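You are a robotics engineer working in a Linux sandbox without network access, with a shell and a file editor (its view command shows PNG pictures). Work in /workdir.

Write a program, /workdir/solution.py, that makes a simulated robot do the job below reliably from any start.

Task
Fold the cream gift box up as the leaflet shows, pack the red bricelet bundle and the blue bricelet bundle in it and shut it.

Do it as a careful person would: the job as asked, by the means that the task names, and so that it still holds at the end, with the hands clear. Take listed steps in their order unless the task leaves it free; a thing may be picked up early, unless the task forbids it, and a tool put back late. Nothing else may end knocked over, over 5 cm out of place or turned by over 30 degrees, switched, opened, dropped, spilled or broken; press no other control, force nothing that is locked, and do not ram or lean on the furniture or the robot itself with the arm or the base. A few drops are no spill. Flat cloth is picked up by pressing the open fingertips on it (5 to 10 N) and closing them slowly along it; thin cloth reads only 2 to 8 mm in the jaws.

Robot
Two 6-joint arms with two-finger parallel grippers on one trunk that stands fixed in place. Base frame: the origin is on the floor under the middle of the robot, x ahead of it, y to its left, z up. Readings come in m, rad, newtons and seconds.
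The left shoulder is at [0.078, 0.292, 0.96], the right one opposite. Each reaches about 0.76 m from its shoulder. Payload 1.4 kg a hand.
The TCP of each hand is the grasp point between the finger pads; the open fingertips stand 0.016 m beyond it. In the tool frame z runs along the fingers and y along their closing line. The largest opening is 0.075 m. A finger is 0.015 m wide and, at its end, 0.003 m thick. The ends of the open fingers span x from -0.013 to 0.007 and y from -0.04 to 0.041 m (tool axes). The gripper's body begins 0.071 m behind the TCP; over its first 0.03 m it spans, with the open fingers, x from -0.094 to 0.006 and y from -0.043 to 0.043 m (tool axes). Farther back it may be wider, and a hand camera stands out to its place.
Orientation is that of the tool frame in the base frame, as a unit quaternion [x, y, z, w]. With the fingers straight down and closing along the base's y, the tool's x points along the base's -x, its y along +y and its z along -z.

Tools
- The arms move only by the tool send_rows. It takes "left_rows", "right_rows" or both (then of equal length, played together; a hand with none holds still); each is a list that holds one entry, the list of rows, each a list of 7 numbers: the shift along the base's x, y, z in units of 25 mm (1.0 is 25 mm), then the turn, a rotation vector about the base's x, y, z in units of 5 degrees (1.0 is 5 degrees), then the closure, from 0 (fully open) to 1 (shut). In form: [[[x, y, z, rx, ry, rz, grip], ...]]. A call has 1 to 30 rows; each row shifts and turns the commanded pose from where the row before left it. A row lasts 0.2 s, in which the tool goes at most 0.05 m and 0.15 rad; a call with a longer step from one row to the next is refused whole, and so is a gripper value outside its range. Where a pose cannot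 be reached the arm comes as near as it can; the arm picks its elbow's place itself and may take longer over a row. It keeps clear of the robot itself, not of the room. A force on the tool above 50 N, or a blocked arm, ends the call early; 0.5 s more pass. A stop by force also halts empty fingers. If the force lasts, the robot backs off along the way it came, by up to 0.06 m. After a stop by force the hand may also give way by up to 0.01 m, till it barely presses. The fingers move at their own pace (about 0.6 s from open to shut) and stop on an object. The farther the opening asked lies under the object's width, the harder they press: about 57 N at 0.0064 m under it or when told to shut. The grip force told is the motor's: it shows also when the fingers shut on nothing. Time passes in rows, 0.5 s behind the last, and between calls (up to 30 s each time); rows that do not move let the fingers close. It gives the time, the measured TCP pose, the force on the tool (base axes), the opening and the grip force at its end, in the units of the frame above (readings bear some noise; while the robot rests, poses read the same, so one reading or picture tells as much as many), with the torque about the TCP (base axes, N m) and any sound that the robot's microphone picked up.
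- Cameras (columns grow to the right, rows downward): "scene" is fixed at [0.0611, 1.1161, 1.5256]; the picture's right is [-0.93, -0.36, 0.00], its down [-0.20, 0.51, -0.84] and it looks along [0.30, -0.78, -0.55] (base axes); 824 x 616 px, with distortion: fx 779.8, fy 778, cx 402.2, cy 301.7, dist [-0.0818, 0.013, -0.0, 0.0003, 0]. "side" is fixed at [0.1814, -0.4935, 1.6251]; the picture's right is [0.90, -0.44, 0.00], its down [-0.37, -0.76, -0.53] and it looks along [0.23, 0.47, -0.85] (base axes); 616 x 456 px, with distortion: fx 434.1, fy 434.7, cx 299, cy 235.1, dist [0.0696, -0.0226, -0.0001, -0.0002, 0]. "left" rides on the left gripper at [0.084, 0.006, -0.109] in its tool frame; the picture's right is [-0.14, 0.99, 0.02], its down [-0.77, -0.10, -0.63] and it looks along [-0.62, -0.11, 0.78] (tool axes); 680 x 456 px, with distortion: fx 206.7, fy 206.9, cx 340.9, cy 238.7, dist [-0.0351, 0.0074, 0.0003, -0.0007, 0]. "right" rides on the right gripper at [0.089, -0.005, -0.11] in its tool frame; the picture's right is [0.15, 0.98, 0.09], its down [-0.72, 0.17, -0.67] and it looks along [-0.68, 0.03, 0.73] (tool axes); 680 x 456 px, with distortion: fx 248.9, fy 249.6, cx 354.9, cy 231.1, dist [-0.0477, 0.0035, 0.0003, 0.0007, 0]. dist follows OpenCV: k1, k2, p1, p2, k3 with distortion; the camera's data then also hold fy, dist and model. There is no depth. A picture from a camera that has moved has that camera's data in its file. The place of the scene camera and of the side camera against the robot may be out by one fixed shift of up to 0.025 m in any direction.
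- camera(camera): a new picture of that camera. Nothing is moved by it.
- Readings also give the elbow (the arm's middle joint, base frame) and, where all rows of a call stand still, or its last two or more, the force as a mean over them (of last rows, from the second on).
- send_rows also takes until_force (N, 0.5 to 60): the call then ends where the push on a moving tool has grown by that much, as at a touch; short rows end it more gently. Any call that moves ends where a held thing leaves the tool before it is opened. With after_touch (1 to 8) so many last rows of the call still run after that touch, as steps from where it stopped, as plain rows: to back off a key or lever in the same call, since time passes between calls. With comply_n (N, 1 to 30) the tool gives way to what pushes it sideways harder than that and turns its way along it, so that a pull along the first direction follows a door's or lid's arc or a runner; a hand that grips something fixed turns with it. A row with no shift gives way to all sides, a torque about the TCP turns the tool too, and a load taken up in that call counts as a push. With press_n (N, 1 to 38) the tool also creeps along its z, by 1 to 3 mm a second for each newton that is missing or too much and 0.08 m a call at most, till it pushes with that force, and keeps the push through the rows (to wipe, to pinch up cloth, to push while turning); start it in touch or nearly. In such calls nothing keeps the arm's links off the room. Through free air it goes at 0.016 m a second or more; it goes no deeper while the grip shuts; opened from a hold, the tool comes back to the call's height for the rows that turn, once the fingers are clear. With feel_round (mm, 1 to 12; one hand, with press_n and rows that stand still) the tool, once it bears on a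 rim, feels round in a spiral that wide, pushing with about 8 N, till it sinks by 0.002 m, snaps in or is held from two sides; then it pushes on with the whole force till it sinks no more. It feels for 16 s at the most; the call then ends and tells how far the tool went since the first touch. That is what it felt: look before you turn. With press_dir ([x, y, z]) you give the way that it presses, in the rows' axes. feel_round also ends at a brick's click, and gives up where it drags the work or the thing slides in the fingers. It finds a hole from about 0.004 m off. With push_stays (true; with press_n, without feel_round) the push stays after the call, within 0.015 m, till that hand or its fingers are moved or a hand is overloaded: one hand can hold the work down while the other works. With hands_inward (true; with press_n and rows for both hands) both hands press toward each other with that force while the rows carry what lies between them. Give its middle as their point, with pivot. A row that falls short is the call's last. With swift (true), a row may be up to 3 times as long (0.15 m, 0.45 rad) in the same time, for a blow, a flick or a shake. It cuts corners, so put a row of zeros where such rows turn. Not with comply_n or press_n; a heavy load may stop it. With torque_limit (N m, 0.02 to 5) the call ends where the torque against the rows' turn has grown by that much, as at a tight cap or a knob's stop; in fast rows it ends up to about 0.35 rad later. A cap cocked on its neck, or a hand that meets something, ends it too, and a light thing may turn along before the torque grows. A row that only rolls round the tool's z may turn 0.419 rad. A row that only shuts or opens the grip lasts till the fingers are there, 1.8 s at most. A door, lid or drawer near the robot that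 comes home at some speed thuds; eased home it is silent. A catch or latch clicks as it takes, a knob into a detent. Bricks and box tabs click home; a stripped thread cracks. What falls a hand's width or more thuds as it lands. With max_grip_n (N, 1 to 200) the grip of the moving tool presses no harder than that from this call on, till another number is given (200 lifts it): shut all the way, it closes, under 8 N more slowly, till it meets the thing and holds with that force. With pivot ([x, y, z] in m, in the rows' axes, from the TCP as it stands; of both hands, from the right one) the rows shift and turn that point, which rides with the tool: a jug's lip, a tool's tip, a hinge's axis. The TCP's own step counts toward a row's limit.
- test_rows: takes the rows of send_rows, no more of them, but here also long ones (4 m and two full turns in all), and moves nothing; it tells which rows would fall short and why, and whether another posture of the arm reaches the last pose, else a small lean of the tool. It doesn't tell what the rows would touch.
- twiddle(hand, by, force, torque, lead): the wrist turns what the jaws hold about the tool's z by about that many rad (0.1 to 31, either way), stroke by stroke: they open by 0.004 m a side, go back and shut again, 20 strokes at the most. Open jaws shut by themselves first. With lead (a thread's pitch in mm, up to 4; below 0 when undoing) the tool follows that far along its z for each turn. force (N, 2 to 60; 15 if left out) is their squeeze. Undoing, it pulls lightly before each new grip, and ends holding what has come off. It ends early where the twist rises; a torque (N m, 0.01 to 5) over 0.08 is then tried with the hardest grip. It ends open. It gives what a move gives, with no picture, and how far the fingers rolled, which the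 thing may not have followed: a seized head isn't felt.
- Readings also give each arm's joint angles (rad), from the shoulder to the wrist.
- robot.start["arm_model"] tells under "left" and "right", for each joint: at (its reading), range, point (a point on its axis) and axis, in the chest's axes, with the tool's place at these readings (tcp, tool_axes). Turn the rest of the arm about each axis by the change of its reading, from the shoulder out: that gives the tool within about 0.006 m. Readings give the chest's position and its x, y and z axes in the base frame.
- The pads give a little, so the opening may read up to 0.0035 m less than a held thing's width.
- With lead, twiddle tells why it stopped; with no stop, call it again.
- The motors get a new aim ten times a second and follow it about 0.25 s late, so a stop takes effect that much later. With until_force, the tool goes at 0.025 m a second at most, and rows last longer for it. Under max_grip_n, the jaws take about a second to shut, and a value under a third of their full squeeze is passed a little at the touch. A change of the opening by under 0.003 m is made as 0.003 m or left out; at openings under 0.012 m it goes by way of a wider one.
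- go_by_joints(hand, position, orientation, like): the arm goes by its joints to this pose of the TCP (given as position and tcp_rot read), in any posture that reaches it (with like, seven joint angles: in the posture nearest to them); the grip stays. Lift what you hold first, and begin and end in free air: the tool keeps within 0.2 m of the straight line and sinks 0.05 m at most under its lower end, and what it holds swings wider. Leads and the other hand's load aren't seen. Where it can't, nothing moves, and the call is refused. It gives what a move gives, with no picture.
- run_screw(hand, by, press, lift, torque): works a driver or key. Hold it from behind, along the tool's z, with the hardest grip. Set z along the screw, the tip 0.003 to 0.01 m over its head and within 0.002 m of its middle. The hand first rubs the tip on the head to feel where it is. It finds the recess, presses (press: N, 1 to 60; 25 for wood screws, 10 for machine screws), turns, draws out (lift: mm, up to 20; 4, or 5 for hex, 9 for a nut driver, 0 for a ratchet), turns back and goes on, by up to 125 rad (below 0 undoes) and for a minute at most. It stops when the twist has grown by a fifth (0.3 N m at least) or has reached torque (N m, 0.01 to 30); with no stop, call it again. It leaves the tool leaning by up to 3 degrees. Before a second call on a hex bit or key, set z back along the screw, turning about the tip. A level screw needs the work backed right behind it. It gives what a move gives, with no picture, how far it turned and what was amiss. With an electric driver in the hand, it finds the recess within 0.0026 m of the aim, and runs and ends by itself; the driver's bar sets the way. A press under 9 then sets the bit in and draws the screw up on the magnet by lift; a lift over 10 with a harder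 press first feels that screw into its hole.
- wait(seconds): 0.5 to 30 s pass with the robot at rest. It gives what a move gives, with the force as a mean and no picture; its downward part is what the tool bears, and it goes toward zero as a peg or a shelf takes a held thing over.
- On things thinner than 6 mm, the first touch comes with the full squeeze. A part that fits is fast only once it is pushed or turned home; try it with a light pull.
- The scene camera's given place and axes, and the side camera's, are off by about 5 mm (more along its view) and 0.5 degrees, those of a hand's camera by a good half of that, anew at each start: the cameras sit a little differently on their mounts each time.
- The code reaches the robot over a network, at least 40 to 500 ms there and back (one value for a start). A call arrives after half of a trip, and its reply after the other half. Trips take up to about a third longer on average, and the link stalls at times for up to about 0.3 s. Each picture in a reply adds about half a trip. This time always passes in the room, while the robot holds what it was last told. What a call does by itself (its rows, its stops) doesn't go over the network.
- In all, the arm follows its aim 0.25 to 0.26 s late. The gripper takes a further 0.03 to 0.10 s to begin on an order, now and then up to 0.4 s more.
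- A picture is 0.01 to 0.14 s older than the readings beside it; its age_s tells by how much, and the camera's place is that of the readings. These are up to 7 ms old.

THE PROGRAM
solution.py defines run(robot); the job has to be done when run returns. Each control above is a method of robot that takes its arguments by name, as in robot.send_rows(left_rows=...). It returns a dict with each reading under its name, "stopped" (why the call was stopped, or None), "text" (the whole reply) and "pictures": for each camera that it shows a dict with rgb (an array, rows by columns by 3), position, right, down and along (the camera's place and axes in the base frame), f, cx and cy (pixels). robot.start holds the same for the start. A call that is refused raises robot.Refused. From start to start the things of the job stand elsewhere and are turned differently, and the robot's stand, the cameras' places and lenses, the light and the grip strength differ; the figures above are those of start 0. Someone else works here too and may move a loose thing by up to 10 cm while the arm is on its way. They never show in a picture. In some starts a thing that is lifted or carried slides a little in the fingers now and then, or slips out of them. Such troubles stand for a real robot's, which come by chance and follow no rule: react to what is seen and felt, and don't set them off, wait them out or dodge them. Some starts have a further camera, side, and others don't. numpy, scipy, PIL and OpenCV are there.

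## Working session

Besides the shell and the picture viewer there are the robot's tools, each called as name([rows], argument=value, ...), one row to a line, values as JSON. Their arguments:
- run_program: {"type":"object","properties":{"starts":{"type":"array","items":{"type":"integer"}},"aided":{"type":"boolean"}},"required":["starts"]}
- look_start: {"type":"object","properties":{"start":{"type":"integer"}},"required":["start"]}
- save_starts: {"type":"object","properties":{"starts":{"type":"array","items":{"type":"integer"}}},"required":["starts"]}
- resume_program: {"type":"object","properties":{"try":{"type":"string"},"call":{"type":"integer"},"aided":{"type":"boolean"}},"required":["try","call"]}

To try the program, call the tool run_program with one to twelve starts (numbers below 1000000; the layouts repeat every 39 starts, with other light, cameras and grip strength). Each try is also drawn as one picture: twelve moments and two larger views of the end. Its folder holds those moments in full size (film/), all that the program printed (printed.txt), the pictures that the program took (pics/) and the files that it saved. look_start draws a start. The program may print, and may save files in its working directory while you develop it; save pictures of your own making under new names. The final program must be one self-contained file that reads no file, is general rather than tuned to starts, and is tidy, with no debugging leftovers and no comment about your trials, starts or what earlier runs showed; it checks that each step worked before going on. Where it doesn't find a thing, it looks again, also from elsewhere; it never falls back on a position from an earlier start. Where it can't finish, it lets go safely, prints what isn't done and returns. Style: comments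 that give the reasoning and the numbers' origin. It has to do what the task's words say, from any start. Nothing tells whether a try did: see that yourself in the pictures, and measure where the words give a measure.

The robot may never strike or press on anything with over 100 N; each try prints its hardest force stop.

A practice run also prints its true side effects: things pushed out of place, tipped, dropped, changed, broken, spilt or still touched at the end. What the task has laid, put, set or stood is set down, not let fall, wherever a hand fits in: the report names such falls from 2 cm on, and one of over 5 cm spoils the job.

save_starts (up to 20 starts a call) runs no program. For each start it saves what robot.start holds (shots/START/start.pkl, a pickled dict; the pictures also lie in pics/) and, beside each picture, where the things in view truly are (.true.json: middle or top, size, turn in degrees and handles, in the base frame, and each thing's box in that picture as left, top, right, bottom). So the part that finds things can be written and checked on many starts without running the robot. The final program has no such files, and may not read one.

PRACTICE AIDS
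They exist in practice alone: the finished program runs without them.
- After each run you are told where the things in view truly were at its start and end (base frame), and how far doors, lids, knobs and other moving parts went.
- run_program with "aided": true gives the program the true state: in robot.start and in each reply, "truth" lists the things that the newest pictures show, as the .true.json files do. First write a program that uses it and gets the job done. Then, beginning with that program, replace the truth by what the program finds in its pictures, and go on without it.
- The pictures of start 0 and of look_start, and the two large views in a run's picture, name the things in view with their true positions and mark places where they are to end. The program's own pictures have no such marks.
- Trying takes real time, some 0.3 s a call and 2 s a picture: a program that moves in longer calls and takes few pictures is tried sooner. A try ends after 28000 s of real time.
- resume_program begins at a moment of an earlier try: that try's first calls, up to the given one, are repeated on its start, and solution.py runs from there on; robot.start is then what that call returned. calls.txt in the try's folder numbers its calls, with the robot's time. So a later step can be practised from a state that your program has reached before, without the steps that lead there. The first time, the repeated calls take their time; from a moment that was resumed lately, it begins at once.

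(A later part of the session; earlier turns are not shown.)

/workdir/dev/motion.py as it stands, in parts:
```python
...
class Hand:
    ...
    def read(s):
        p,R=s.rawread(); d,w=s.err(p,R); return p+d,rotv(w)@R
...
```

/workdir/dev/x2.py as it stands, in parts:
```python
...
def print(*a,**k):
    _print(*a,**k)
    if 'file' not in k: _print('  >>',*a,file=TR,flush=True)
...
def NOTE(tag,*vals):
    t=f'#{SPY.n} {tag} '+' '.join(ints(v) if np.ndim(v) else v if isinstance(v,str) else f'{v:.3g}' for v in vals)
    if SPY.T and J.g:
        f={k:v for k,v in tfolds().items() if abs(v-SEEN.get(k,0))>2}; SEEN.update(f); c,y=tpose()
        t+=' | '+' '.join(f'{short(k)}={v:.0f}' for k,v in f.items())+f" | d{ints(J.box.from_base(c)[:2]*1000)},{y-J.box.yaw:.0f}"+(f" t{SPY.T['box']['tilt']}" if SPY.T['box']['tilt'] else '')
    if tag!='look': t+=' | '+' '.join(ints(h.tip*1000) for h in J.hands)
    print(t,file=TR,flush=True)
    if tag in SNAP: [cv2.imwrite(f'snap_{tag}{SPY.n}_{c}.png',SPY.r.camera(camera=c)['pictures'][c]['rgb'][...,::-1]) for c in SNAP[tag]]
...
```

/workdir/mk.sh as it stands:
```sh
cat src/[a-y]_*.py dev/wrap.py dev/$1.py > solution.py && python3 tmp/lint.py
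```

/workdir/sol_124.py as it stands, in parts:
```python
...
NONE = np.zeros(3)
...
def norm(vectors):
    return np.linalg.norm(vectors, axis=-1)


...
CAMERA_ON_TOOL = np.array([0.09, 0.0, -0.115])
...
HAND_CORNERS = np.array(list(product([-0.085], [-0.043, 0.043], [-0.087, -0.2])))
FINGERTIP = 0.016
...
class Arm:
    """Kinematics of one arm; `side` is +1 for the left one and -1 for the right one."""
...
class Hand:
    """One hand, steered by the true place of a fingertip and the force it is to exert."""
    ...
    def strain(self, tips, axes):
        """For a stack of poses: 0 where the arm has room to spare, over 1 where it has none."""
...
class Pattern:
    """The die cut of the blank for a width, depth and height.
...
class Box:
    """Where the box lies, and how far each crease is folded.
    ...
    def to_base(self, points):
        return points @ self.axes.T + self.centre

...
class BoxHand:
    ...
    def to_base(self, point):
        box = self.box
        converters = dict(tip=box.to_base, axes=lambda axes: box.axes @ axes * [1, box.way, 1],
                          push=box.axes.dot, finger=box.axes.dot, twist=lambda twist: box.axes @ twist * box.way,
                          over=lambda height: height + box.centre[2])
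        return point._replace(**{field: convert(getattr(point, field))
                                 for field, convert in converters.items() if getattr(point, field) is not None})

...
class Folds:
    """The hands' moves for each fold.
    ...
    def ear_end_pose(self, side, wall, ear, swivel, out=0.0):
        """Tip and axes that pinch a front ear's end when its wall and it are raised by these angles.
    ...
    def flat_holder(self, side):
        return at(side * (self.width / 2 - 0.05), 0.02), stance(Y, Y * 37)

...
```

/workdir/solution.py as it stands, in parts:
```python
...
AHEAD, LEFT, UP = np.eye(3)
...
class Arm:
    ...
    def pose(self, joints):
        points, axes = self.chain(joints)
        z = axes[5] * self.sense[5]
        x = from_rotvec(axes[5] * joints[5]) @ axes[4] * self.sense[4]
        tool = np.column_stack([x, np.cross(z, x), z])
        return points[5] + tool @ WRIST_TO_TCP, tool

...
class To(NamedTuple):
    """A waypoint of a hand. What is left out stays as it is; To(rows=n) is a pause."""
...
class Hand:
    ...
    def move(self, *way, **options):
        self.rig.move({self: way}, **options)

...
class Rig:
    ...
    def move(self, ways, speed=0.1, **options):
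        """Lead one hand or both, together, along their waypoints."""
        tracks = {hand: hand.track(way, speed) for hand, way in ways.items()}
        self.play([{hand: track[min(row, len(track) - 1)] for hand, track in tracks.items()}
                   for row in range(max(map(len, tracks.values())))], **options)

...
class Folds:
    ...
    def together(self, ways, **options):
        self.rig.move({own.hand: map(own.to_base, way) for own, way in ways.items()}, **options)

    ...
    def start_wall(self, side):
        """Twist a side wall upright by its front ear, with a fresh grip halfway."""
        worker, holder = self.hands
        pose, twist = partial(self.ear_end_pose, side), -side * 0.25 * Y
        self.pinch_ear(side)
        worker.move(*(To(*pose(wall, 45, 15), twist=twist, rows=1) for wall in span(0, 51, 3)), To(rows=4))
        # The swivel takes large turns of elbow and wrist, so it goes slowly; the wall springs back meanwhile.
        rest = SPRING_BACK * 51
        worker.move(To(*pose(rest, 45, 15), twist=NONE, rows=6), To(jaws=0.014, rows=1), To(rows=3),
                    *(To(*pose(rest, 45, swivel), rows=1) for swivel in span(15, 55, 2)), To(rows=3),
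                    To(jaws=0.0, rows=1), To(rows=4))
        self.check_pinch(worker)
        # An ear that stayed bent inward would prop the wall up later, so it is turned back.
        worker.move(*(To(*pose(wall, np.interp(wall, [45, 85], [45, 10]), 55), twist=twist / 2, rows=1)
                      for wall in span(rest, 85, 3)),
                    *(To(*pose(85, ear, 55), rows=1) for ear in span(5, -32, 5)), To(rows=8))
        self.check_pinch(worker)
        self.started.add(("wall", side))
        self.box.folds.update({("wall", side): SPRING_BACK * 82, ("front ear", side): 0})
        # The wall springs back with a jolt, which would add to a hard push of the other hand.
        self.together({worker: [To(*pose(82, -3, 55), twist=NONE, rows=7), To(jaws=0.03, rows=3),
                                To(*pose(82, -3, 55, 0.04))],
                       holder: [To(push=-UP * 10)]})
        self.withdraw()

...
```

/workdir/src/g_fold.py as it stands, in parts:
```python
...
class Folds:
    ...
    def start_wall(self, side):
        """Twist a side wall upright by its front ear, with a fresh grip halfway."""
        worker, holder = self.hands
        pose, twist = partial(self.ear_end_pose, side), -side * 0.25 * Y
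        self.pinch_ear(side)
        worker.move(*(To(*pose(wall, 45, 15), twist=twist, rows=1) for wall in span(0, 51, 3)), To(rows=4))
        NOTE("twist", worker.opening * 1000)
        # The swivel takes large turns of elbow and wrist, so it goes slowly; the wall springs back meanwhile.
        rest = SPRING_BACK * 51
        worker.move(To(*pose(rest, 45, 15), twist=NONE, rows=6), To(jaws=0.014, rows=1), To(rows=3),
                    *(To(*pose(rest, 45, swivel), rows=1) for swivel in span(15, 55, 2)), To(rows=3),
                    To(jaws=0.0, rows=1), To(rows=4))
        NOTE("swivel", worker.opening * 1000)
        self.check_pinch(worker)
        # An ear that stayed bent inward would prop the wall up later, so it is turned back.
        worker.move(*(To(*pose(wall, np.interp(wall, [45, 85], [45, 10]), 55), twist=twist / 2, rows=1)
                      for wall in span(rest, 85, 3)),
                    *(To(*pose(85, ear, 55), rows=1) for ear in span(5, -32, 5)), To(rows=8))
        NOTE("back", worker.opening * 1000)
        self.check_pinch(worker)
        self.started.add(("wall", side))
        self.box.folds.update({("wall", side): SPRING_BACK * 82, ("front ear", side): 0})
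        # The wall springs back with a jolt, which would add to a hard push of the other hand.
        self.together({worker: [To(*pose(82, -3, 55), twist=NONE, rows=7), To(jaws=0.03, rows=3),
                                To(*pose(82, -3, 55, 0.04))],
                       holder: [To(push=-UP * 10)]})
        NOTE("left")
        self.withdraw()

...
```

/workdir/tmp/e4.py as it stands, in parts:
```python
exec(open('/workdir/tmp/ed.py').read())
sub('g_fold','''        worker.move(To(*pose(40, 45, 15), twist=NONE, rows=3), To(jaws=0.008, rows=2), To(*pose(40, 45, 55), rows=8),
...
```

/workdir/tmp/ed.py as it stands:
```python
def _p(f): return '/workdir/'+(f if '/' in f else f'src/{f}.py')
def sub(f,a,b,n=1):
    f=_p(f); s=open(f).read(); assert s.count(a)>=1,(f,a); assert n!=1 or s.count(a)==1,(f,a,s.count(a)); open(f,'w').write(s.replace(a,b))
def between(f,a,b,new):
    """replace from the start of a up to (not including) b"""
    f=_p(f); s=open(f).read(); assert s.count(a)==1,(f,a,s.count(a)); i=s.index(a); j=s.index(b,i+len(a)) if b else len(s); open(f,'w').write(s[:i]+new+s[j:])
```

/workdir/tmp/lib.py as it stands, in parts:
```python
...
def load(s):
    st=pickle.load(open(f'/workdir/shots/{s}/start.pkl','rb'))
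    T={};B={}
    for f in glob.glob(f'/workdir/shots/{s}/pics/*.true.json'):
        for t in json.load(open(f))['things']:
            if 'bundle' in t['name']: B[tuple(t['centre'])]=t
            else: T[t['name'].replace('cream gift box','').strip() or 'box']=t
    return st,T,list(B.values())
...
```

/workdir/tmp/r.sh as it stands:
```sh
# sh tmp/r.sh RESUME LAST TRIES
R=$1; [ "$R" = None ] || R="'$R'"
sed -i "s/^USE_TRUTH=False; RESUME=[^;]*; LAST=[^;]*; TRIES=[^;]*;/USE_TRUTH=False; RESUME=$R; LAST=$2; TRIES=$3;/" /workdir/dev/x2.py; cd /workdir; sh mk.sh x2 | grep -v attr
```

View /workdir/tmp/ends124.png

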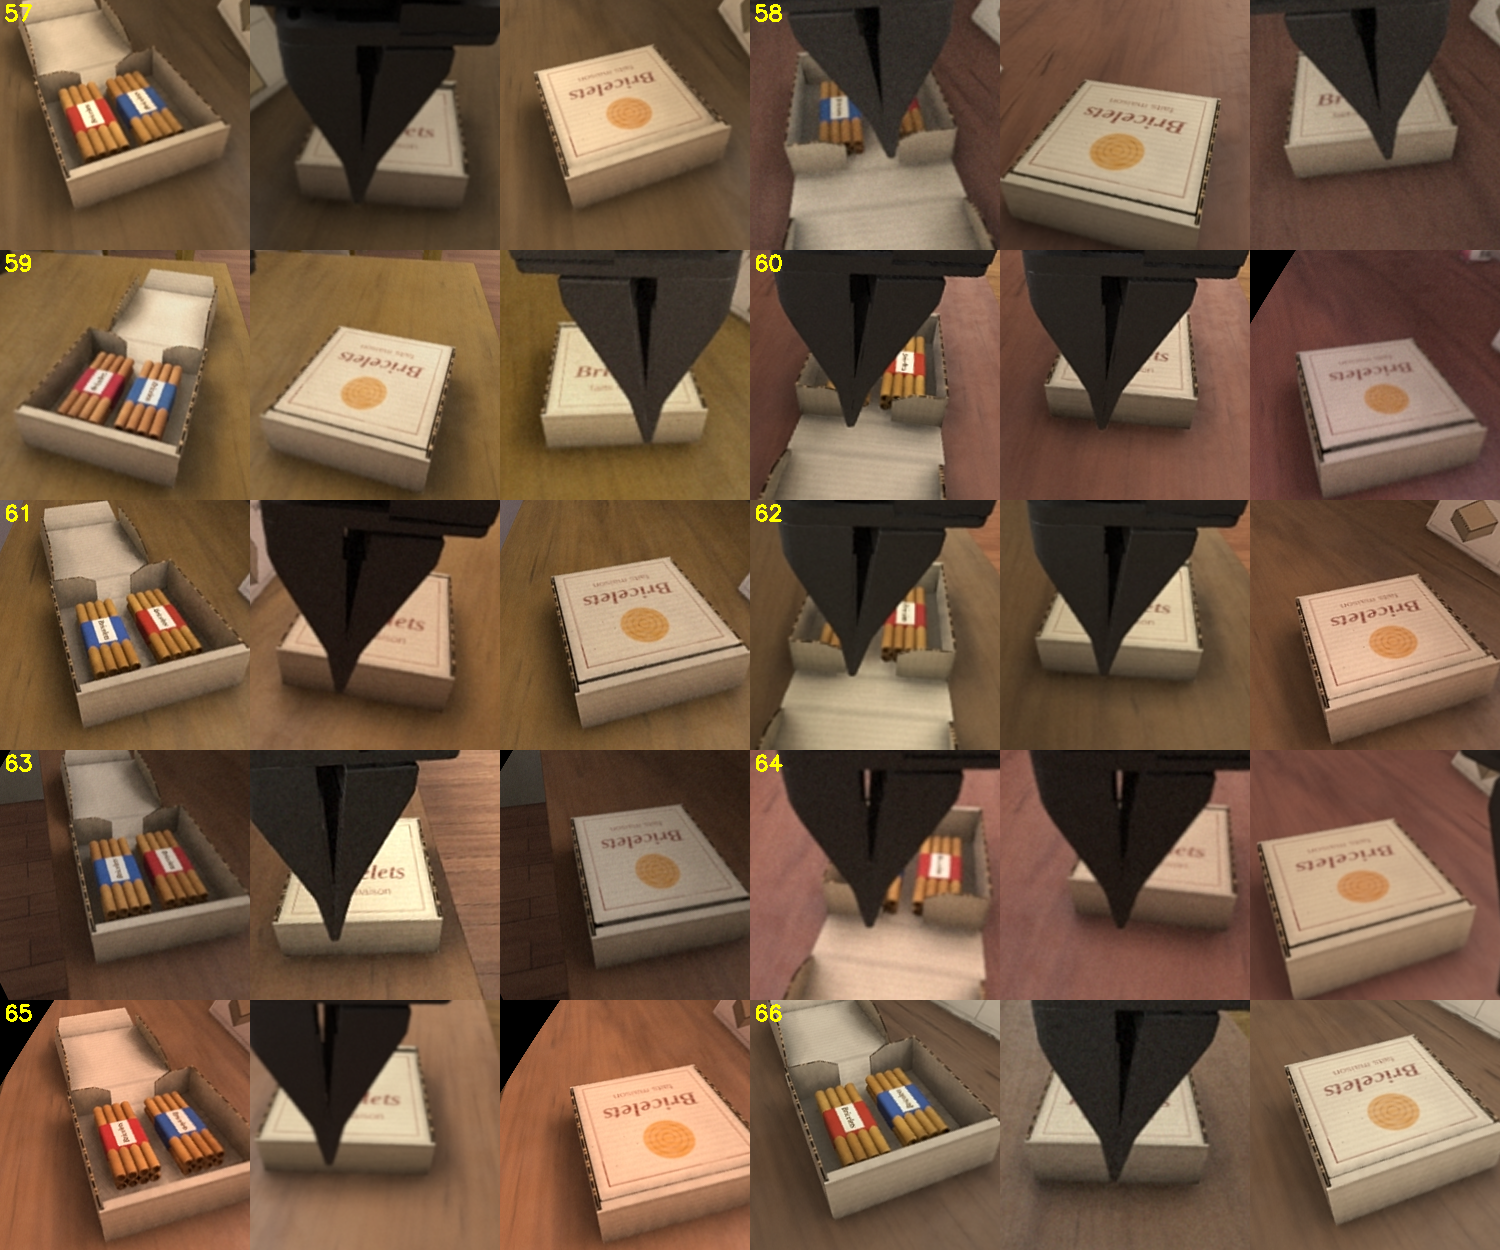

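```bash
cd /workdir; grep -n -v -E "^[0-9]+ [0-9.]+ s (send_rows|camera)$" runs/124_start58/calls.txt runs/124_start59/calls.txt | cut -c1-200; for s in 58 59; do n=$(grep -n -m1 -v -E "^[0-9]+ [0-9.]+ s (send_rows|camera)$" runs/124_start$s/calls.txt | cut -d: -f1); sed -n "$((n>22?n-22:1)),$((n+1))p" runs/124_start$s/calls.txt | awk '{printf "%s:%s:%s ", $1,$2,substr($4,1,4)}'; echo; done
echo no side:; for r in runs/11[0-9]_* runs/12[0-9]_*; do ls $r/pics/*_side.png >/dev/null 2>&1 || echo -n "$r "; done; echo; for d in shots/*; do ls $d/pics/*side.png >/dev/null 2>&1 || echo -n "$d "; done; echo
grep -h -B3 "passed its limit" runs/120_*/trace.txt | cut -c1-150
```

```text
runs/124_start58/calls.txt:162:162 353.3 s go_by_joints
runs/124_start58/calls.txt:163:163 354.1 s go_by_joints
runs/124_start58/calls.txt:167:167 362.0 s go_by_joints
runs/124_start58/calls.txt:457:457 1005.8 s go_by_joints
runs/124_start58/calls.txt:458:458 1006.5 s go_by_joints
runs/124_start58/calls.txt:626:626 1381.1 s go_by_joints
runs/124_start59/calls.txt:156:156 377.1 s go_by_joints
runs/124_start59/calls.txt:179:179 442.8 s go_by_joints
runs/124_start59/calls.txt:180:180 443.9 s go_by_joints
runs/124_start59/calls.txt:414:414 1027.9 s go_by_joints
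runs/124_start59/calls.txt:415:415 1029.0 s go_by_joints
runs/124_start59/calls.txt:452:452 1126.6 s go_by_joints
runs/124_start59/calls.txt:465:465 1157.7 s go_by_joints
runs/124_start59/calls.txt:505:505 1253.2 s go_by_joints
runs/124_start59/calls.txt:518:518 1284.8 s go_by_joints
140:285.4:came 141:289.6:send 142:292.8:send 143:292.8:came 144:296.1:send 145:300.3:send 146:303.7:send 147:305.8:send 148:310.0:send 149:314.8:send 150:316.7:send 151:318.5:send 152:321.4:send 153:326.4:send 154:333.1:send 155:335.4:send 156:342.0:send 157:344.0:send 158:346.2:send 159:347.1:send 160:349.4:send 161:352.5:send 162:353.3:go_b 163:354.1:go_b 
134:335.6:send 135:336.8:send 136:338.1:send 137:339.3:send 138:341.8:send 139:344.2:send 140:347.5:send 141:348.5:send 142:348.8:came 143:349.4:came 144:349.9:came 145:350.4:came 146:354.5:send 147:357.2:send 148:363.1:send 149:364.3:send 150:365.6:send 151:366.8:send 152:369.3:send 153:371.8:send 154:375.0:send 155:376.1:send 156:377.1:go_b 157:377.5:came 
no side:


#130 twist 2 | nW=52 | d0,1,0 | -75,-111,30 -36,27,-7
#131 swivel 2.5 | nW=30 nFE=49 | d-2,0,-2 | -72,-117,31 -37,26,-7
#133 back 2 | nW=89 nFE=-28 | d-3,-1,-4 t1 | -118,-124,2 -38,27,-6
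  >> the near side wall off the table: stopped in row 7 (left hand): the force on the tool passed its limit at 50 N (the readings are from after the s
--
#229 crank 94.9 6 -0.318 |  | d3,-3,1 | 79,-11,28 -56,28,-15
#230 crank 98 7.5 -0.603 | fW=108 | d3,-3,1 | 75,-11,28 -56,28,-15
#231 crank 105 7.5 -0.0713 | fW=112 | d3,-3,1 | 74,-11,27 -56,28,-15
  >> the far side wall up: stopped in row 3 (left hand): the force on the tool passed its limit at 50 N (the readings are from after the stop); the co
--
#139 twist 2 | nW=51 | d1,-2,0 | -78,-104,34 -39,29,-5
#140 swivel 2.3 | nW=32 nFE=50 | d-1,-5,-2 | -74,-112,34 -40,28,-5
#142 back 2 | nW=89 nFE=-31 | d-3,-6,-3 | -120,-119,5 -40,27,-5
  >> the near side wall off the table: stopped in row 6 (left hand): the force on the tool passed its limit at 50 N (the readings are from after the s
```

```bash
cd /workdir; python3 - <<'E'
import glob,cv2,numpy as np
T=[]
for r in sorted(glob.glob('runs/124_*')):
    im=cv2.imread(r+'/pics/000_scene.png'); im=cv2.resize(im,(500,374),interpolation=cv2.INTER_AREA)[:250]; cv2.putText(im,r[-2:],(230,240),0,.7,(0,255,255),2); T.append(im)
T+= [T[0]*0]*2
cv2.imwrite('tmp/leaf124.png',np.vstack([np.hstack(T[i:i+3]) for i in range(0,12,3)]))
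E
```

```text
(no output)
```

View /workdir/tmp/leaf124.png

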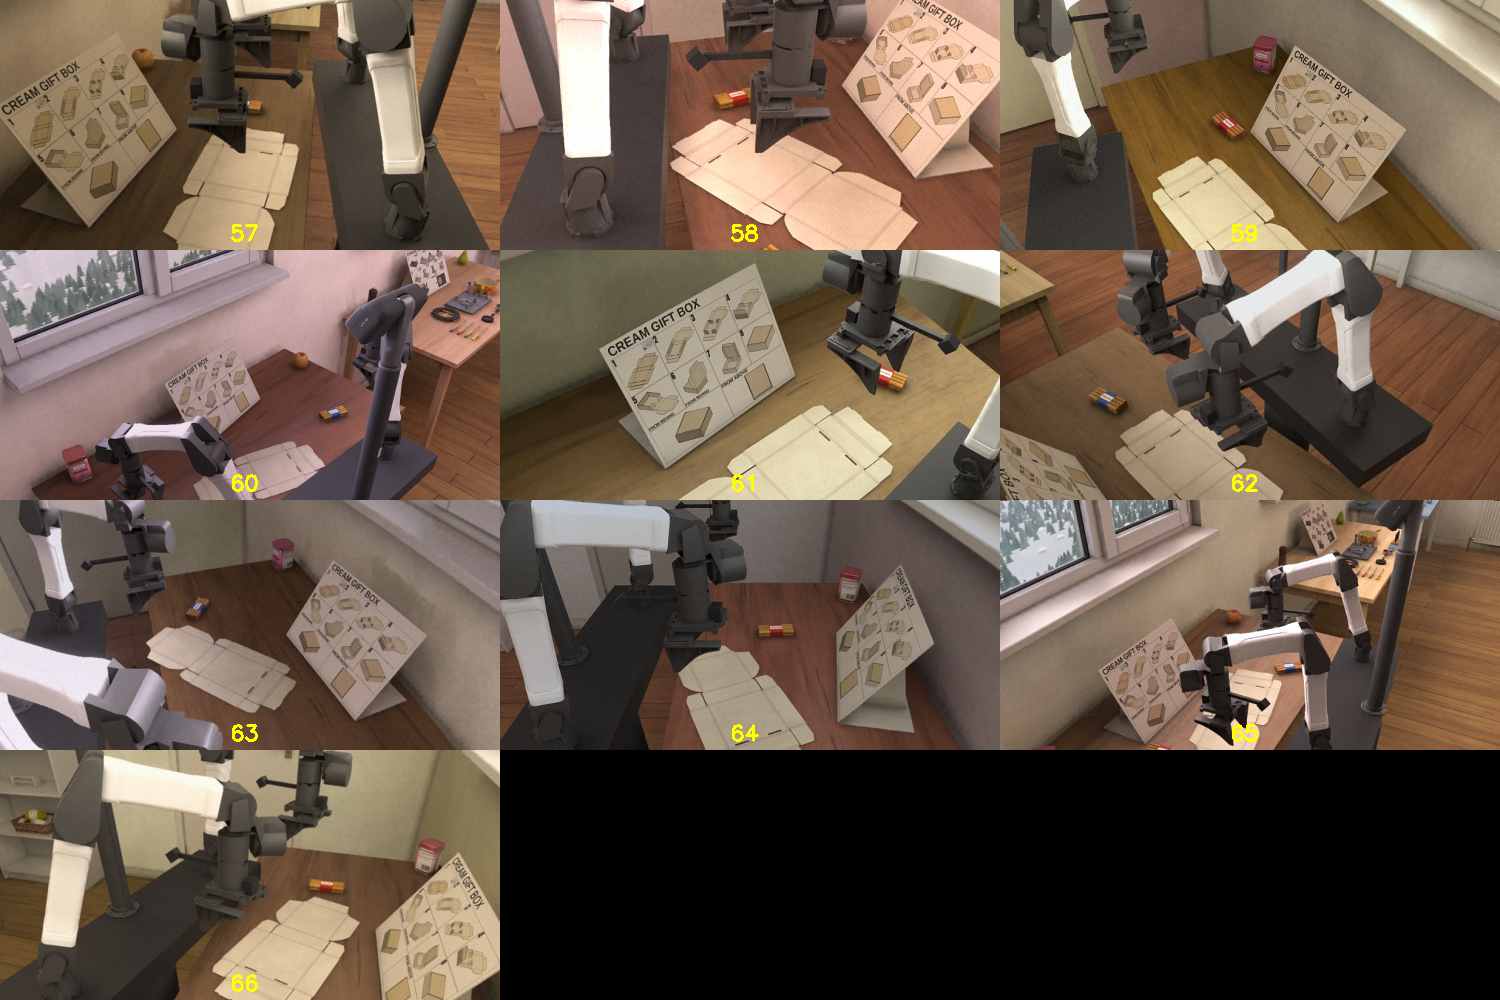

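```bash
cd /workdir; for f in $(grep -l "near side wall off the table: stopped" runs/120_*/trace.txt); do echo $f; grep "== 0" $f; done
python3 - <<'E'
import numpy as np
exec(open('/workdir/sol_124.py').read())
class B: pass
b=B(); b.rig=None; b.hands=None; b.box=Box(Pattern(0.16,0.17,0.05),NONE,0)
F=Folds(b)
def balls(tip,axes,half):
    tcp=tip-axes[:,2]*FINGERTIP
    rods = [([0, s * (half + 0.002), 0.012], [-0.012, s * (half + 0.013), -0.05], 0.007, 0.02) for s in (-1, 1)]
    rods += [([-0.04, -0.03, -0.08], [-0.04, 0.03, -0.08], 0.042, 0.042),([-0.044, 0, -0.09], [-0.044, 0, -0.2], 0.05, 0.05),([0, 0, -0.12], CAMERA_ON_TOOL, 0.014, 0.024)]
    return np.vstack([np.linspace(np.r_[tcp+axes@a, ra], np.r_[tcp+axes@b, rb], 8) for a, b, ra, rb in rods])
for side in (-1,1):
  H=balls(*F.flat_holder(side),0)
  for p in ((51,45,15),(30,45,55),(85,10,55),(85,-32,55),(82,-3,55),(82,-3,55,0.04)):
    tip,axes=F.ear_end_pose(side,*p); W=balls(tip,axes,0.0)
    d=norm(W[:,None,:3]-H[None,:,:3])-W[:,None,3]-H[None,:,3]
    print(side,p,np.round(tip*1000),'z',np.round(axes[:,2],2),'y',np.round(axes[:,1],2),'gap',round(d.min()*1000),'corner z',np.round((tip+HAND_CORNERS@axes.T)[:,2]*1000),'cam',np.round((tip+axes@(CAMERA_ON_TOOL-[0,0,FINGERTIP]))*1000))
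E
```

```text
runs/120_start46/trace.txt
== 0 the near side wall off the table #69
runs/120_start55/trace.txt
== 0 the near side wall off the table #69
-1 (51, 45, 15) [ -72. -108.   30.] z [-0.29  0.66 -0.69] y [0.55 0.71 0.44] gap 120 corner z [ 24. 102.  62. 140.] cam [-105. -171.  172.]
-1 (30, 45, 55) [ -77. -111.   32.] z [ 0.59  0.34 -0.73] y [0.35 0.71 0.61] gap 114 corner z [ 94. 177. 147. 230.] cam [-219. -100.  101.]
-1 (85, 10, 55) [ -74. -122.   14.] z [-0.01  0.48 -0.88] y [0.98 0.17 0.09] gap 104 corner z [ 47. 146.  54. 153.] cam [ -91. -107.  171.]
-1 (85, -32, 55) [-103. -117.   11.] z [ 0.33  0.41 -0.85] y [ 0.84 -0.53  0.07] gap 106 corner z [ 38. 133.  44. 140.] cam [-108. -104.  170.]
-1 (82, -3, 55) [ -84. -123.   13.] z [ 0.15  0.48 -0.86] y [ 0.99 -0.05  0.14] gap 108 corner z [ 41. 138.  52. 150.] cam [-105. -108.  170.]
-1 (82, -3, 55, 0.04) [ -90. -142.   47.] z [ 0.15  0.48 -0.86] y [ 0.99 -0.05  0.14] gap 141 corner z [ 75. 173.  87. 184.] cam [-111. -127.  204.]
1 (51, 45, 15) [  73. -107.   32.] z [ 0.44  0.7  -0.56] y [-0.55  0.71  0.44] gap 106 corner z [121. 184. 159. 222.] cam [ -49. -209.   42.]
1 (30, 45, 55) [  79. -110.   31.] z [-0.42  0.46 -0.78] y [-0.35  0.71  0.61] gap 94 corner z [ 61. 149. 114. 202.] cam [  59. -218.  145.]
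1 (85, 10, 55) [  75. -120.   15.] z [ 0.05  0.65 -0.76] y [-0.98  0.17  0.09] gap 105 corner z [132. 218. 140. 226.] cam [  51. -272.   57.]
1 (85, -32, 55) [ 102. -115.   13.] z [-0.41  0.56 -0.72] y [-0.84 -0.53  0.07] gap 112 corner z [131. 212. 137. 219.] cam [ 187. -246.   45.]
1 (82, -3, 55) [  84. -121.   14.] z [-0.14  0.66 -0.74] y [-0.99 -0.05  0.14] gap 116 corner z [128. 212. 140. 224.] cam [  98. -275.   52.]
1 (82, -3, 55, 0.04) [  90. -147.   44.] z [-0.14  0.66 -0.74] y [-0.99 -0.05  0.14] gap 145 corner z [158. 242. 170. 254.] cam [ 103. -301.   82.]
```

```bash
cd /workdir; sh tmp/r.sh None 1 1; python3 - <<'E'
exec(open('/workdir/tmp/ed.py').read())
between('./solution.py','        self.together({worker: [To(*pose(82, -3, 55), twist=NONE, rows=7)','        NOTE("left")','''        def N(t): NOTE(t, self.rig.reply[holder.hand.name+"_wrist_force"], self.rig.reply[worker.hand.name+"_wrist_force"], worker.aim*1000, holder.tip[2]*1000, SPY.T['box']['centre'][2]*1000-700)
        N("pre")
        self.together({worker: [To(*pose(82, -3, 55), twist=NONE, rows=7)], holder: [To(push=-UP * 10)]})
        N("eased")
        worker.move(To(jaws=0.03, rows=3))
        N("opened")
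        worker.move(To(*pose(82, -3, 55, 0.04)))
''')
sub('./solution.py','SNAP={}',"SNAP={'eased':['left','right','side']}")
E
```

```text
(no output)
```

run_program(starts=[58,59], aided=true)

```text
start 58: the program ran to its end; ended at 441 s after 191 calls; force stops 0; side effects: none; picture: runs/125_start58/film.png
truly, at the start (base frame, m): cream gift box middle [0.347, -0.043, 0.74], turned -139.0 degrees; bricelet bundle middle [0.333, 0.234, 0.751], turned 18.0 degrees; cream gift box inside top [0.348, -0.044, 0.741], turned -139.0 degrees; bricelet bundle middle [0.354, -0.353, 0.751], turned 126.0 degrees; cream gift box left front ear middle [0.352, 0.115, 0.74], turned to -0.0 degrees (shut 90.0, open 0.0); cream gift box right back ear middle [0.34, -0.199, 0.74], turned to 0.0 degrees (shut 90.0, open 0.0); cream gift box wall top middle [0.254, 0.063, 0.74], turned to -0.0 degrees (shut 90.0, open 0.0); cream gift box inner wall middle [0.236, 0.083, 0.74], turned to 0.0 degrees (shut 90.0, open 0.0); cream gift box front wall middle [0.272, 0.042, 0.74], turned to -0.0 degrees (shut 90.0, open 0.0); cream gift box right lid wing middle [0.421, -0.276, 0.74], turned to 0.0 degrees (shut 90.0, open 0.0); cream gift box right side middle [0.266, -0.115, 0.74], turned to 0.0 degrees (shut 90.0, open 0.0); cream gift box back wall middle [0.422, -0.128, 0.74], turned to -0.0 degrees (shut 90.0, open 0.0); cream gift box left side middle [0.429, 0.028, 0.74], turned to 0.0 degrees (shut 90.0, open 0.0); cream gift box lid middle [0.493, -0.209, 0.74], turned to 0.0 degrees (shut 90.0, open 0.0); cream gift box right front ear middle [0.19, -0.028, 0.74], turned to -0.0 degrees (shut 90.0, open 0.0); cream gift box lid flap middle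 [0.561, -0.287, 0.74], turned to 0.0 degrees (shut 90.0, open 0.0)
truly, at the end (base frame, m): cream gift box middle [0.422, 0.084, 0.74], turned 174.0 degrees; bricelet bundle middle [0.309, 0.523, 0.751], turned 15.0 degrees; cream gift box inside top [0.422, 0.082, 0.742], turned 174.0 degrees; bricelet bundle middle [0.354, -0.353, 0.751], turned 126.0 degrees; cream gift box lid flap middle [0.388, -0.239, 0.74], turned to 0.0 degrees (shut 90.0, open 0.0); cream gift box inner wall middle [0.44, 0.251, 0.74], turned to -0.0 degrees (shut 90.0, open 0.0); cream gift box right front ear middle [0.336, 0.209, 0.759], turned to 2.6 degrees (shut 90.0, open 0.0); cream gift box right lid wing middle [0.301, -0.129, 0.74], turned to 0.0 degrees (shut 90.0, open 0.0); cream gift box lid middle [0.399, -0.136, 0.74], turned to 0.0 degrees (shut 90.0, open 0.0); cream gift box wall top middle [0.437, 0.224, 0.74], turned to -0.0 degrees (shut 90.0, open 0.0); cream gift box front wall middle [0.434, 0.197, 0.74], turned to 0.4 degrees (shut 90.0, open 0.0); cream gift box left lid wing middle [0.496, -0.149, 0.74], turned to 0.0 degrees (shut 90.0, open 0.0); lid middle [0.732, 0.616, 0.849], turned -42.0 degrees; tea tin middle [0.732, 0.616, 0.796], turned -42.0 degrees
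truly, parts that move: cream gift box left front ear turns from 90 (shut) to 0 (open) degrees: -0 at the start, -0 to -0 on the way, -0 at the end; cream gift box right back ear turns from 90 (shut) to 0 (open) degrees: 0 at the start, 0 to 0 on the way, 0 at the end; cream gift box wall top turns from 90 (shut) to 0 (open) degrees: -0 at the start, -0 to -0 on the way, -0 at the end; cream gift box inner wall turns from 90 (shut) to 0 (open) degrees: 0 at the start, 0 to 0 on the way, -0 at the end; cream gift box front wall turns from 90 (shut) to 0 (open) degrees: -0 at the start, -0 to 0.4 on the way, 0.4 at the end; cream gift box right lid wing turns from 90 (shut) to 0 (open) degrees: 0 at the start, 0 to 0 on the way, 0 at the end; cream gift box right side turns from 90 (shut) to 0 (open) degrees: 0 at the start, 0 to 88 on the way, 48.4 at the end; cream gift box back wall turns from 90 (shut) to 0 (open) degrees: -0 at the start, -0 to 0.4 on the way, -0 at the end
STOP at 1

start 59: the program ran to its end; ended at 453 s after 188 calls; force stops 0; side effects: none; picture: runs/125_start59/film.png
truly, at the start (base frame, m): cream gift box middle [0.368, 0.206, 0.736], turned -157.0 degrees; bricelet bundle middle [0.484, 0.497, 0.747], turned 114.0 degrees; cream gift box inside top [0.369, 0.204, 0.738], turned -157.0 degrees; bricelet bundle middle [0.614, -0.13, 0.747], turned 59.0 degrees; cream gift box inner wall middle [0.306, 0.353, 0.736], turned to 0.0 degrees (shut 90.0, open 0.0); cream gift box wall top middle [0.316, 0.329, 0.736], turned to -0.0 degrees (shut 90.0, open 0.0); cream gift box front wall middle [0.326, 0.306, 0.736], turned to -0.0 degrees (shut 90.0, open 0.0); cream gift box right front ear middle [0.234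, 0.269, 0.736], turned to -0.0 degrees (shut 90.0, open 0.0); cream gift box lid flap middle [0.49, -0.081, 0.736], turned to 0.0 degrees (shut 90.0, open 0.0); cream gift box left front ear middle [0.416, 0.346, 0.736], turned to -0.0 degrees (shut 90.0, open 0.0); cream gift box right lid wing middle [0.37, -0.028, 0.736], turned to 0.0 degrees (shut 90.0, open 0.0)
truly, at the end (base frame, m): cream gift box middle [0.427, 0.081, 0.736], turned 176.0 degrees; bricelet bundle middle [0.484, 0.497, 0.747], turned 114.0 degrees; cream gift box inside top [0.427, 0.08, 0.738], turned 176.0 degrees; bricelet bundle middle [0.514, -0.439, 0.747], turned 16.0 degrees; cream gift box front wall middle [0.435, 0.19, 0.736], turned to 0.3 degrees (shut 90.0, open 0.0); cream gift box wall top middle [0.437, 0.216, 0.736], turned to -0.0 degrees (shut 90.0, open 0.0); cream gift box lid middle [0.411, -0.131, 0.736], turned to -0.0 degrees (shut 90.0, open 0.0); cream gift box right front ear middle [0.345, 0.199, 0.754], turned to 2.5 degrees (shut 90.0, open 0.0); cream gift box inner wall middle [0.439, 0.241, 0.736], turned to -0.0 degrees (shut 90.0, open 0.0); cream gift box right lid wing middle [0.322, -0.127, 0.736], turned to 0.0 degrees (shut 90.0, open 0.0); cream gift box left front ear middle [0.534, 0.184, 0.736], turned to 0.1 degrees (shut 90.0, open 0.0); cream gift box left lid wing middle [0.499, -0.14, 0.736], turned to 0.0 degrees (shut 90.0, open 0.0); cream gift box back wall middle [0.419, -0.027, 0.736], turned to -0.0 degrees (shut 90.0, open 0.0); cream gift box right side middle [0.336, 0.088, 0.753], turned to 49.1 degrees (shut 90.0, open 0.0); cream gift box lid flap middle [0.403, -0.229, 0.736], turned to 0.0 degrees (shut 90.0, open 0.0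); cream gift box right back ear middle [0.328, -0.02, 0.753], turned to 0.0 degrees (shut 90.0, open 0.0)
truly, parts that move: cream gift box inner wall turns from 90 (shut) to 0 (open) degrees: 0 at the start, 0 to 0 on the way, -0 at the end; cream gift box wall top turns from 90 (shut) to 0 (open) degrees: -0 at the start, -0 to -0 on the way, -0 at the end; cream gift box front wall turns from 90 (shut) to 0 (open) degrees: -0 at the start, -0 to 0.3 on the way, 0.3 at the end; cream gift box right front ear turns from 90 (shut) to 0 (open) degrees: -0 at the start, -31.9 to 47.3 on the way, 2.5 at the end; cream gift box lid flap turns from 90 (shut) to 0 (open) degrees: 0 at the start, 0 to 0 on the way, 0 at the end; cream gift box left front ear turns from 90 (shut) to 0 (open) degrees: -0 at the start, -0 to 0.1 on the way, 0.1 at the end; cream gift box right lid wing turns from 90 (shut) to 0 (open) degrees: 0 at the start, 0 to 0 on the way, 0 at the end; cream gift box left side turns from 90 (shut) to 0 (open) degrees: 0 at the start, 0 to 0.1 on the way, 0.1 at the end
STOP at 1
```

```bash
cd /workdir; cp sol_124.py solution.py; for r in runs/125*; do sed -n '/ pinch /,$p' $r/trace.txt | cut -c1-170; ls $r/snap*; done
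```

```text
#169 pinch 2.2 | nFE=46 | d0,-2,0 | -102,-113,24 -42,25,-7
#170 twist 2.2 | nW=52 | d0,-2,0 | -76,-111,30 -42,25,-7
#172 swivel 2.2 | nW=29 | d-1,-2,1 | -83,-116,30 -42,25,-7
#174 back 2.2 | nW=88 nFE=-33 | d-1,-2,1 | -114,-121,8 -42,26,-7
#174 pre 0,-1,25 0,4,-1 -106,-121,11 -7.21 40 |  | d-1,-2,1 | -114,-121,8 -42,26,-7
#175 eased 0,-2,16 -6,1,0 -87,-127,12 -0.708 41 | nW=83 nFE=-3 | d-1,-2,1 | -92,-128,11 -36,21,-1
#176 opened 0,-1,14 -4,0,1 -87,-127,12 -0.904 40 | nW=54 nFE=24 | d-1,-2,1 | -89,-126,12 -36,21,-1
#177 left  | nW=48 nFE=3 | d-1,-2,1 | -89,-147,48 -36,21,-1
#188 moved 0,0 |  | d-1,-3,0 | -147,-439,171 -61,511,211
#188 look q0.32 417,80,-6 nW~48 nFE~5 nBE~0 |  | d-1,-3,0
  >> STOP at 1
runs/125_start58/snap_eased175_left.png
runs/125_start58/snap_eased175_right.png
runs/125_start58/snap_eased175_side.png
#169 pinch 2.1 | nFE=46 | d0,0,-0 | -93,-106,22 -32,30,-3
#170 twist 2.1 | nW=52 | d0,-1,-0 | -72,-105,27 -32,30,-3
#172 swivel 2 | nW=29 | d-1,-1,1 | -74,-112,28 -32,30,-4
#174 back 2 | nW=88 nFE=-32 | d-1,-1,2 | -104,-116,6 -32,30,-4
#174 pre -3,-2,24 2,5,1 -97,-115,9 -3.53 36 |  | d-1,-1,2 | -104,-116,6 -32,30,-4
#175 eased 0,-2,11 -4,1,1 -80,-121,11 1.3 37 | nW=84 nFE=-2 | d-1,-1,2 | -84,-122,8 -29,25,1
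#176 opened 0,0,11 -4,-1,2 -80,-121,11 0.998 36 | nW=55 nFE=25 | d-1,-1,2 | -81,-121,11 -29,25,1
#177 left  | nW=49 nFE=2 | d-1,-1,2 | -82,-142,47 -29,25,1
#185 look q0.34 427,81,-4 nW~50 nFE~0 nBE~0 |  | d0,-1,1
  >> STOP at 1
runs/125_start59/snap_eased175_left.png
runs/125_start59/snap_eased175_right.png
runs/125_start59/snap_eased175_side.png
```

```bash
cd /workdir; python3 - <<'E'
import numpy as np,pickle,glob
exec(open('/workdir/sol_124.py').read())
class B: pass
b=B(); b.rig=None; b.hands=None; b.box=Box(Pattern(0.16,0.17,0.046),NONE,0)
F=Folds(b)
P=((85,-30,55),(82,-3,55),(70,-3,55),(60,-3,55),(55,10,55),(55,20,55),(52,24,55))
for side in (-1,1):
  for p in P:
    tip,axes=F.ear_end_pose(side,*p)
    print(side,p,np.round(tip*1000),'corner z',np.round((tip+HAND_CORNERS@axes.T)[:,2].min()*1000),'cam',np.round((tip+axes@(CAMERA_ON_TOOL-[0,0,FINGERTIP]))[2]*1000))
# strain at the places where it was really done
for side,st in ((-1,1),(1,3)):
  R=[]
  for r in sorted(glob.glob('runs/120_*')):
    d=pickle.load(open(f'{r}/state{st}.pkl','rb')); box=Box(Pattern(*d['size']),NONE,0); vars(box).update(d['box']); b.box=box; F=Folds(b)
    i=1 if box.way>0 else 0; h=Hand.__new__(Hand); vars(h).update(d['hands'][i]); h.arm=Arm(1-2*i)
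    R.append([h.strain(box.to_base(t)[None],box.axes@a*[1,box.way,1])[0] for t,a in (F.ear_end_pose(side,*p) for p in P+((30,45,55),))])
  print(side,np.round(np.median(R,0),2),np.round(np.max(R,0),2))
E
```

```text
-1 (85, -30, 55) [-101. -117.    9.] corner z 36.0 cam 168.0
-1 (82, -3, 55) [ -84. -123.   11.] corner z 39.0 cam 168.0
-1 (70, -3, 55) [ -86. -123.   10.] corner z 26.0 cam 159.0
-1 (60, -3, 55) [ -87. -123.    9.] corner z 14.0 cam 146.0
-1 (55, 10, 55) [ -81. -122.   13.] corner z 29.0 cam 141.0
-1 (55, 20, 55) [ -75. -120.   17.] corner z 45.0 cam 144.0
-1 (52, 24, 55) [ -74. -119.   19.] corner z 52.0 cam 140.0
1 (85, -30, 55) [ 101. -116.   11.] corner z 129.0 cam 44.0
1 (82, -3, 55) [  84. -121.   12.] corner z 126.0 cam 50.0
1 (70, -3, 55) [  86. -121.   11.] corner z 111.0 cam 46.0
1 (60, -3, 55) [  88. -121.   10.] corner z 94.0 cam 40.0
1 (55, 10, 55) [  82. -120.   14.] corner z 89.0 cam 62.0
1 (55, 20, 55) [  76. -119.   18.] corner z 93.0 cam 81.0
1 (52, 24, 55) [  75. -118.   20.] corner z 89.0 cam 89.0
-1 [0.28 0.   0.   0.05 0.01 0.   0.   0.13] [1.52 0.   0.06 0.21 0.11 0.02 0.03 0.84]
1 [5.25 0.   0.37 5.73 3.84 0.16 0.26 6.35] [9.66 0.31 6.02 8.81 7.21 5.37 5.48 8.67]
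```

```bash
cd /workdir; python3 - <<'E'
exec(open('/workdir/tmp/ed.py').read())
between('g_fold','        # The wall springs back with a jolt','        NOTE("left")','''        # Let go upright, the wall would snap back by 30 degrees; so it is led back, within the ear's spring.
        self.together({worker: [To(*pose(82, -3, 55), twist=NONE, rows=5), To(*pose(55, 20, 55), rows=7), To(rows=2)],
                       holder: [To(rows=5), To(push=-UP * 12, rows=7)]})
        NOTE("eased")
        worker.move(To(jaws=0.03, rows=3), To(*pose(55, 20, 55, 0.04)))
''')
E
sh tmp/r.sh None 3 2
```

```text
(no output)
```

run_program(starts=[58,55], aided=true)

```text
start 58: the program ran to its end; ended at 595 s after 257 calls; force stops 0; side effects: none; picture: runs/126_start58/film.png
truly, at the start (base frame, m): cream gift box middle [0.347, -0.043, 0.74], turned -139.0 degrees; bricelet bundle middle [0.333, 0.234, 0.751], turned 18.0 degrees; cream gift box inside top [0.348, -0.044, 0.741], turned -139.0 degrees; bricelet bundle middle [0.354, -0.353, 0.751], turned 126.0 degrees; cream gift box left front ear middle [0.352, 0.115, 0.74], turned to -0.0 degrees (shut 90.0, open 0.0); cream gift box right back ear middle [0.34, -0.199, 0.74], turned to 0.0 degrees (shut 90.0, open 0.0); cream gift box wall top middle [0.254, 0.063, 0.74], turned to -0.0 degrees (shut 90.0, open 0.0); cream gift box inner wall middle [0.236, 0.083, 0.74], turned to 0.0 degrees (shut 90.0, open 0.0); cream gift box front wall middle [0.272, 0.042, 0.74], turned to -0.0 degrees (shut 90.0, open 0.0); cream gift box right lid wing middle [0.421, -0.276, 0.74], turned to 0.0 degrees (shut 90.0, open 0.0); cream gift box right side middle [0.266, -0.115, 0.74], turned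 to 0.0 degrees (shut 90.0, open 0.0); cream gift box back wall middle [0.422, -0.128, 0.74], turned to -0.0 degrees (shut 90.0, open 0.0); cream gift box left side middle [0.429, 0.028, 0.74], turned to 0.0 degrees (shut 90.0, open 0.0); cream gift box lid middle [0.493, -0.209, 0.74], turned to 0.0 degrees (shut 90.0, open 0.0); cream gift box right front ear middle [0.19, -0.028, 0.74], turned to -0.0 degrees (shut 90.0, open 0.0); cream gift box lid flap middle [0.561, -0.287, 0.74], turned to 0.0 degrees (shut 90.0, open 0.0)
truly, at the end (base frame, m): cream gift box middle [0.356, -0.053, 0.74], turned -171.0 degrees; bricelet bundle middle [0.31, 0.523, 0.751], turned 15.0 degrees; cream gift box inside top [0.357, -0.055, 0.742], turned -171.0 degrees; bricelet bundle middle [0.35, -0.501, 0.751], turned 166.0 degrees; cream gift box lid flap middle [0.409, -0.373, 0.74], turned to 0.0 degrees (shut 90.0, open 0.0); cream gift box right lid wing middle [0.296, -0.29, 0.74], turned to 0.1 degrees (shut 90.0, open 0.0); cream gift box lid middle [0.392, -0.271, 0.74], turned to 0.0 degrees (shut 90.0, open 0.0); cream gift box right back ear middle [0.273, -0.174, 0.764], turned to -41.8 degrees (shut 90.0, open 0.0); cream gift box left lid wing middle [0.49, -0.258, 0.74], turned to 0.0 degrees (shut 90.0, open 0.0); cream gift box back wall middle [0.375, -0.165, 0.74], turned to -0.0 degrees (shut 90.0, open 0.0); cream gift box left back ear middle [0.474, -0.148, 0.758], turned to 0.7 degrees (shut 90.0, open 0.0); cream gift box right side middle [0.274, -0.067, 0.765], turned to 89.8 degrees (shut 90.0, open 0.0); lid middle [0.732, 0.616, 0.849], turned -42.0 degrees; tea tin middle [0.732, 0.616, 0.796], turned -42.0 degrees
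truly, parts that move: cream gift box left front ear turns from 90 (shut) to 0 (open) degrees: -0 at the start, -30.4 to 53.5 on the way, 2.9 at the end; cream gift box right back ear turns from 90 (shut) to 0 (open) degrees: 0 at the start, -77.7 to 0 on the way, -41.8 at the end; cream gift box wall top turns from 90 (shut) to 0 (open) degrees: -0 at the start, -0 to 0.1 on the way, -0 at the end; cream gift box inner wall turns from 90 (shut) to 0 (open) degrees: 0 at the start, 0 to 0.3 on the way, 0.3 at the end; cream gift box front wall turns from 90 (shut) to 0 (open) degrees: -0 at the start, -0 to 0.4 on the way, 0.1 at the end; cream gift box right lid wing turns from 90 (shut) to 0 (open) degrees: 0 at the start, 0 to 0.1 on the way, 0.1 at the end; cream gift box right side turns from 90 (shut) to 0 (open) degrees: 0 at the start, 0 to 160.6 on the way, 89.8 at the end; cream gift box back wall turns from 90 (shut) to 0 (open) degrees: -0 at the start, -0 to 0.1 on the way, -0 at the end
STOP at 3

start 55: the program ran to its end; ended at 613 s after 265 calls; force stops 0; side effects: none; picture: runs/126_start55/film.png
truly, at the start (base frame, m): cream gift box middle [0.471, 0.039, 0.749], turned -29.0 degrees; bricelet bundle middle [0.349, 0.429, 0.76], turned -177.0 degrees; cream gift box inside top [0.472, 0.04, 0.75], turned -29.0 degrees; bricelet bundle middle [0.51, -0.299, 0.76], turned 167.0 degrees; cream gift box inner wall middle [0.392, -0.105, 0.749], turned to -0.0 degrees (shut 90.0, open 0.0); cream gift box wall top middle [0.406, -0.08, 0.749], turned to -0.0 degrees (shut 90.0, open 0.0); cream gift box left front ear middle [0.322, -0.002, 0.749], turned to -0.0 degrees (shut 90.0, open 0.0); cream gift box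 front wall middle [0.42, -0.054, 0.749], turned to -0.0 degrees (shut 90.0, open 0.0); cream gift box left side middle [0.373, 0.092, 0.749], turned to -0.0 degrees (shut 90.0, open 0.0); cream gift box left back ear middle [0.425, 0.185, 0.749], turned to 0.0 degrees (shut 90.0, open 0.0); cream gift box right front ear middle [0.517, -0.109, 0.749], turned to -0.0 degrees (shut 90.0, open 0.0); cream gift box left lid wing middle [0.484, 0.271, 0.749], turned to 0.0 degrees (shut 90.0, open 0.0); cream gift box right side middle [0.568, -0.015, 0.749], turned to -0.0 degrees (shut 90.0, open 0.0); cream gift box back wall middle [0.522, 0.132, 0.749], turned to -0.0 degrees (shut 90.0, open 0.0); cream gift box lid middle [0.571, 0.22, 0.749], turned to 0.0 degrees (shut 90.0, open 0.0); cream gift box right back ear middle [0.619, 0.077, 0.749], turned to 0.0 degrees (shut 90.0, open 0.0)
truly, at the end (base frame, m): cream gift box middle [0.357, 0.058, 0.749], turned -8.0 degrees; bricelet bundle middle [0.335, 0.483, 0.76], turned -165.0 degrees; cream gift box inside top [0.357, 0.06, 0.75], turned -8.0 degrees; bricelet bundle middle [0.481, -0.521, 0.76], turned -165.0 degrees; cream gift box front wall middle [0.342, -0.046, 0.749], turned to 0.1 degrees (shut 90.0, open 0.0); cream gift box lid middle [0.387, 0.263, 0.749], turned to -0.0 degrees (shut 90.0, open 0.0); cream gift box wall top middle [0.338, -0.075, 0.749], turned to -0.0 degrees (shut 90.0, open 0.0); cream gift box left front ear middle [0.238, -0.025, 0.774], turned to -40.7 degrees (shut 90.0, open 0.0); cream gift box inner wall middle [0.334, -0.104, 0.749], turned to 0.0 degrees (shut 90.0, open 0.0); cream gift box right front ear middle [0.443, -0.062, 0.768], turned to 2.3 degrees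 (shut 90.0, open 0.0); cream gift box left side middle [0.272, 0.071, 0.775], turned to 89.3 degrees (shut 90.0, open 0.0); cream gift box back wall middle [0.372, 0.163, 0.749], turned to 0.0 degrees (shut 90.0, open 0.0); cream gift box left lid wing middle [0.287, 0.281, 0.749], turned to 0.0 degrees (shut 90.0, open 0.0); cream gift box lid flap middle [0.401, 0.358, 0.749], turned to 0.0 degrees (shut 90.0, open 0.0); cream gift box right lid wing middle [0.487, 0.252, 0.749], turned to 0.0 degrees (shut 90.0, open 0.0); cream gift box right side middle [0.459, 0.044, 0.768], turned to 47.1 degrees (shut 90.0, open 0.0)
truly, parts that move: cream gift box inner wall turns from 90 (shut) to 0 (open) degrees: -0 at the start, -0 to -0 on the way, 0 at the end; cream gift box wall top turns from 90 (shut) to 0 (open) degrees: -0 at the start, -0 to -0 on the way, -0 at the end; cream gift box left front ear turns from 90 (shut) to 0 (open) degrees: -0 at the start, -76.6 to 47.1 on the way, -40.7 at the end; cream gift box front wall turns from 90 (shut) to 0 (open) degrees: -0 at the start, -0 to 0.1 on the way, 0.1 at the end; cream gift box left side turns from 90 (shut) to 0 (open) degrees: -0 at the start, -0 to 160.4 on the way, 89.3 at the end; cream gift box left back ear turns from 90 (shut) to 0 (open) degrees: 0 at the start, -77 to 0.1 on the way, -41.1 at the end; cream gift box right front ear turns from 90 (shut) to 0 (open) degrees: -0 at the start, -29.9 to 47.2 on the way, 2.3 at the end; cream gift box left lid wing turns from 90 (shut) to 0 (open) degrees: 0 at the start, 0 to 0 on the way, 0 at the end
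STOP at 3
```

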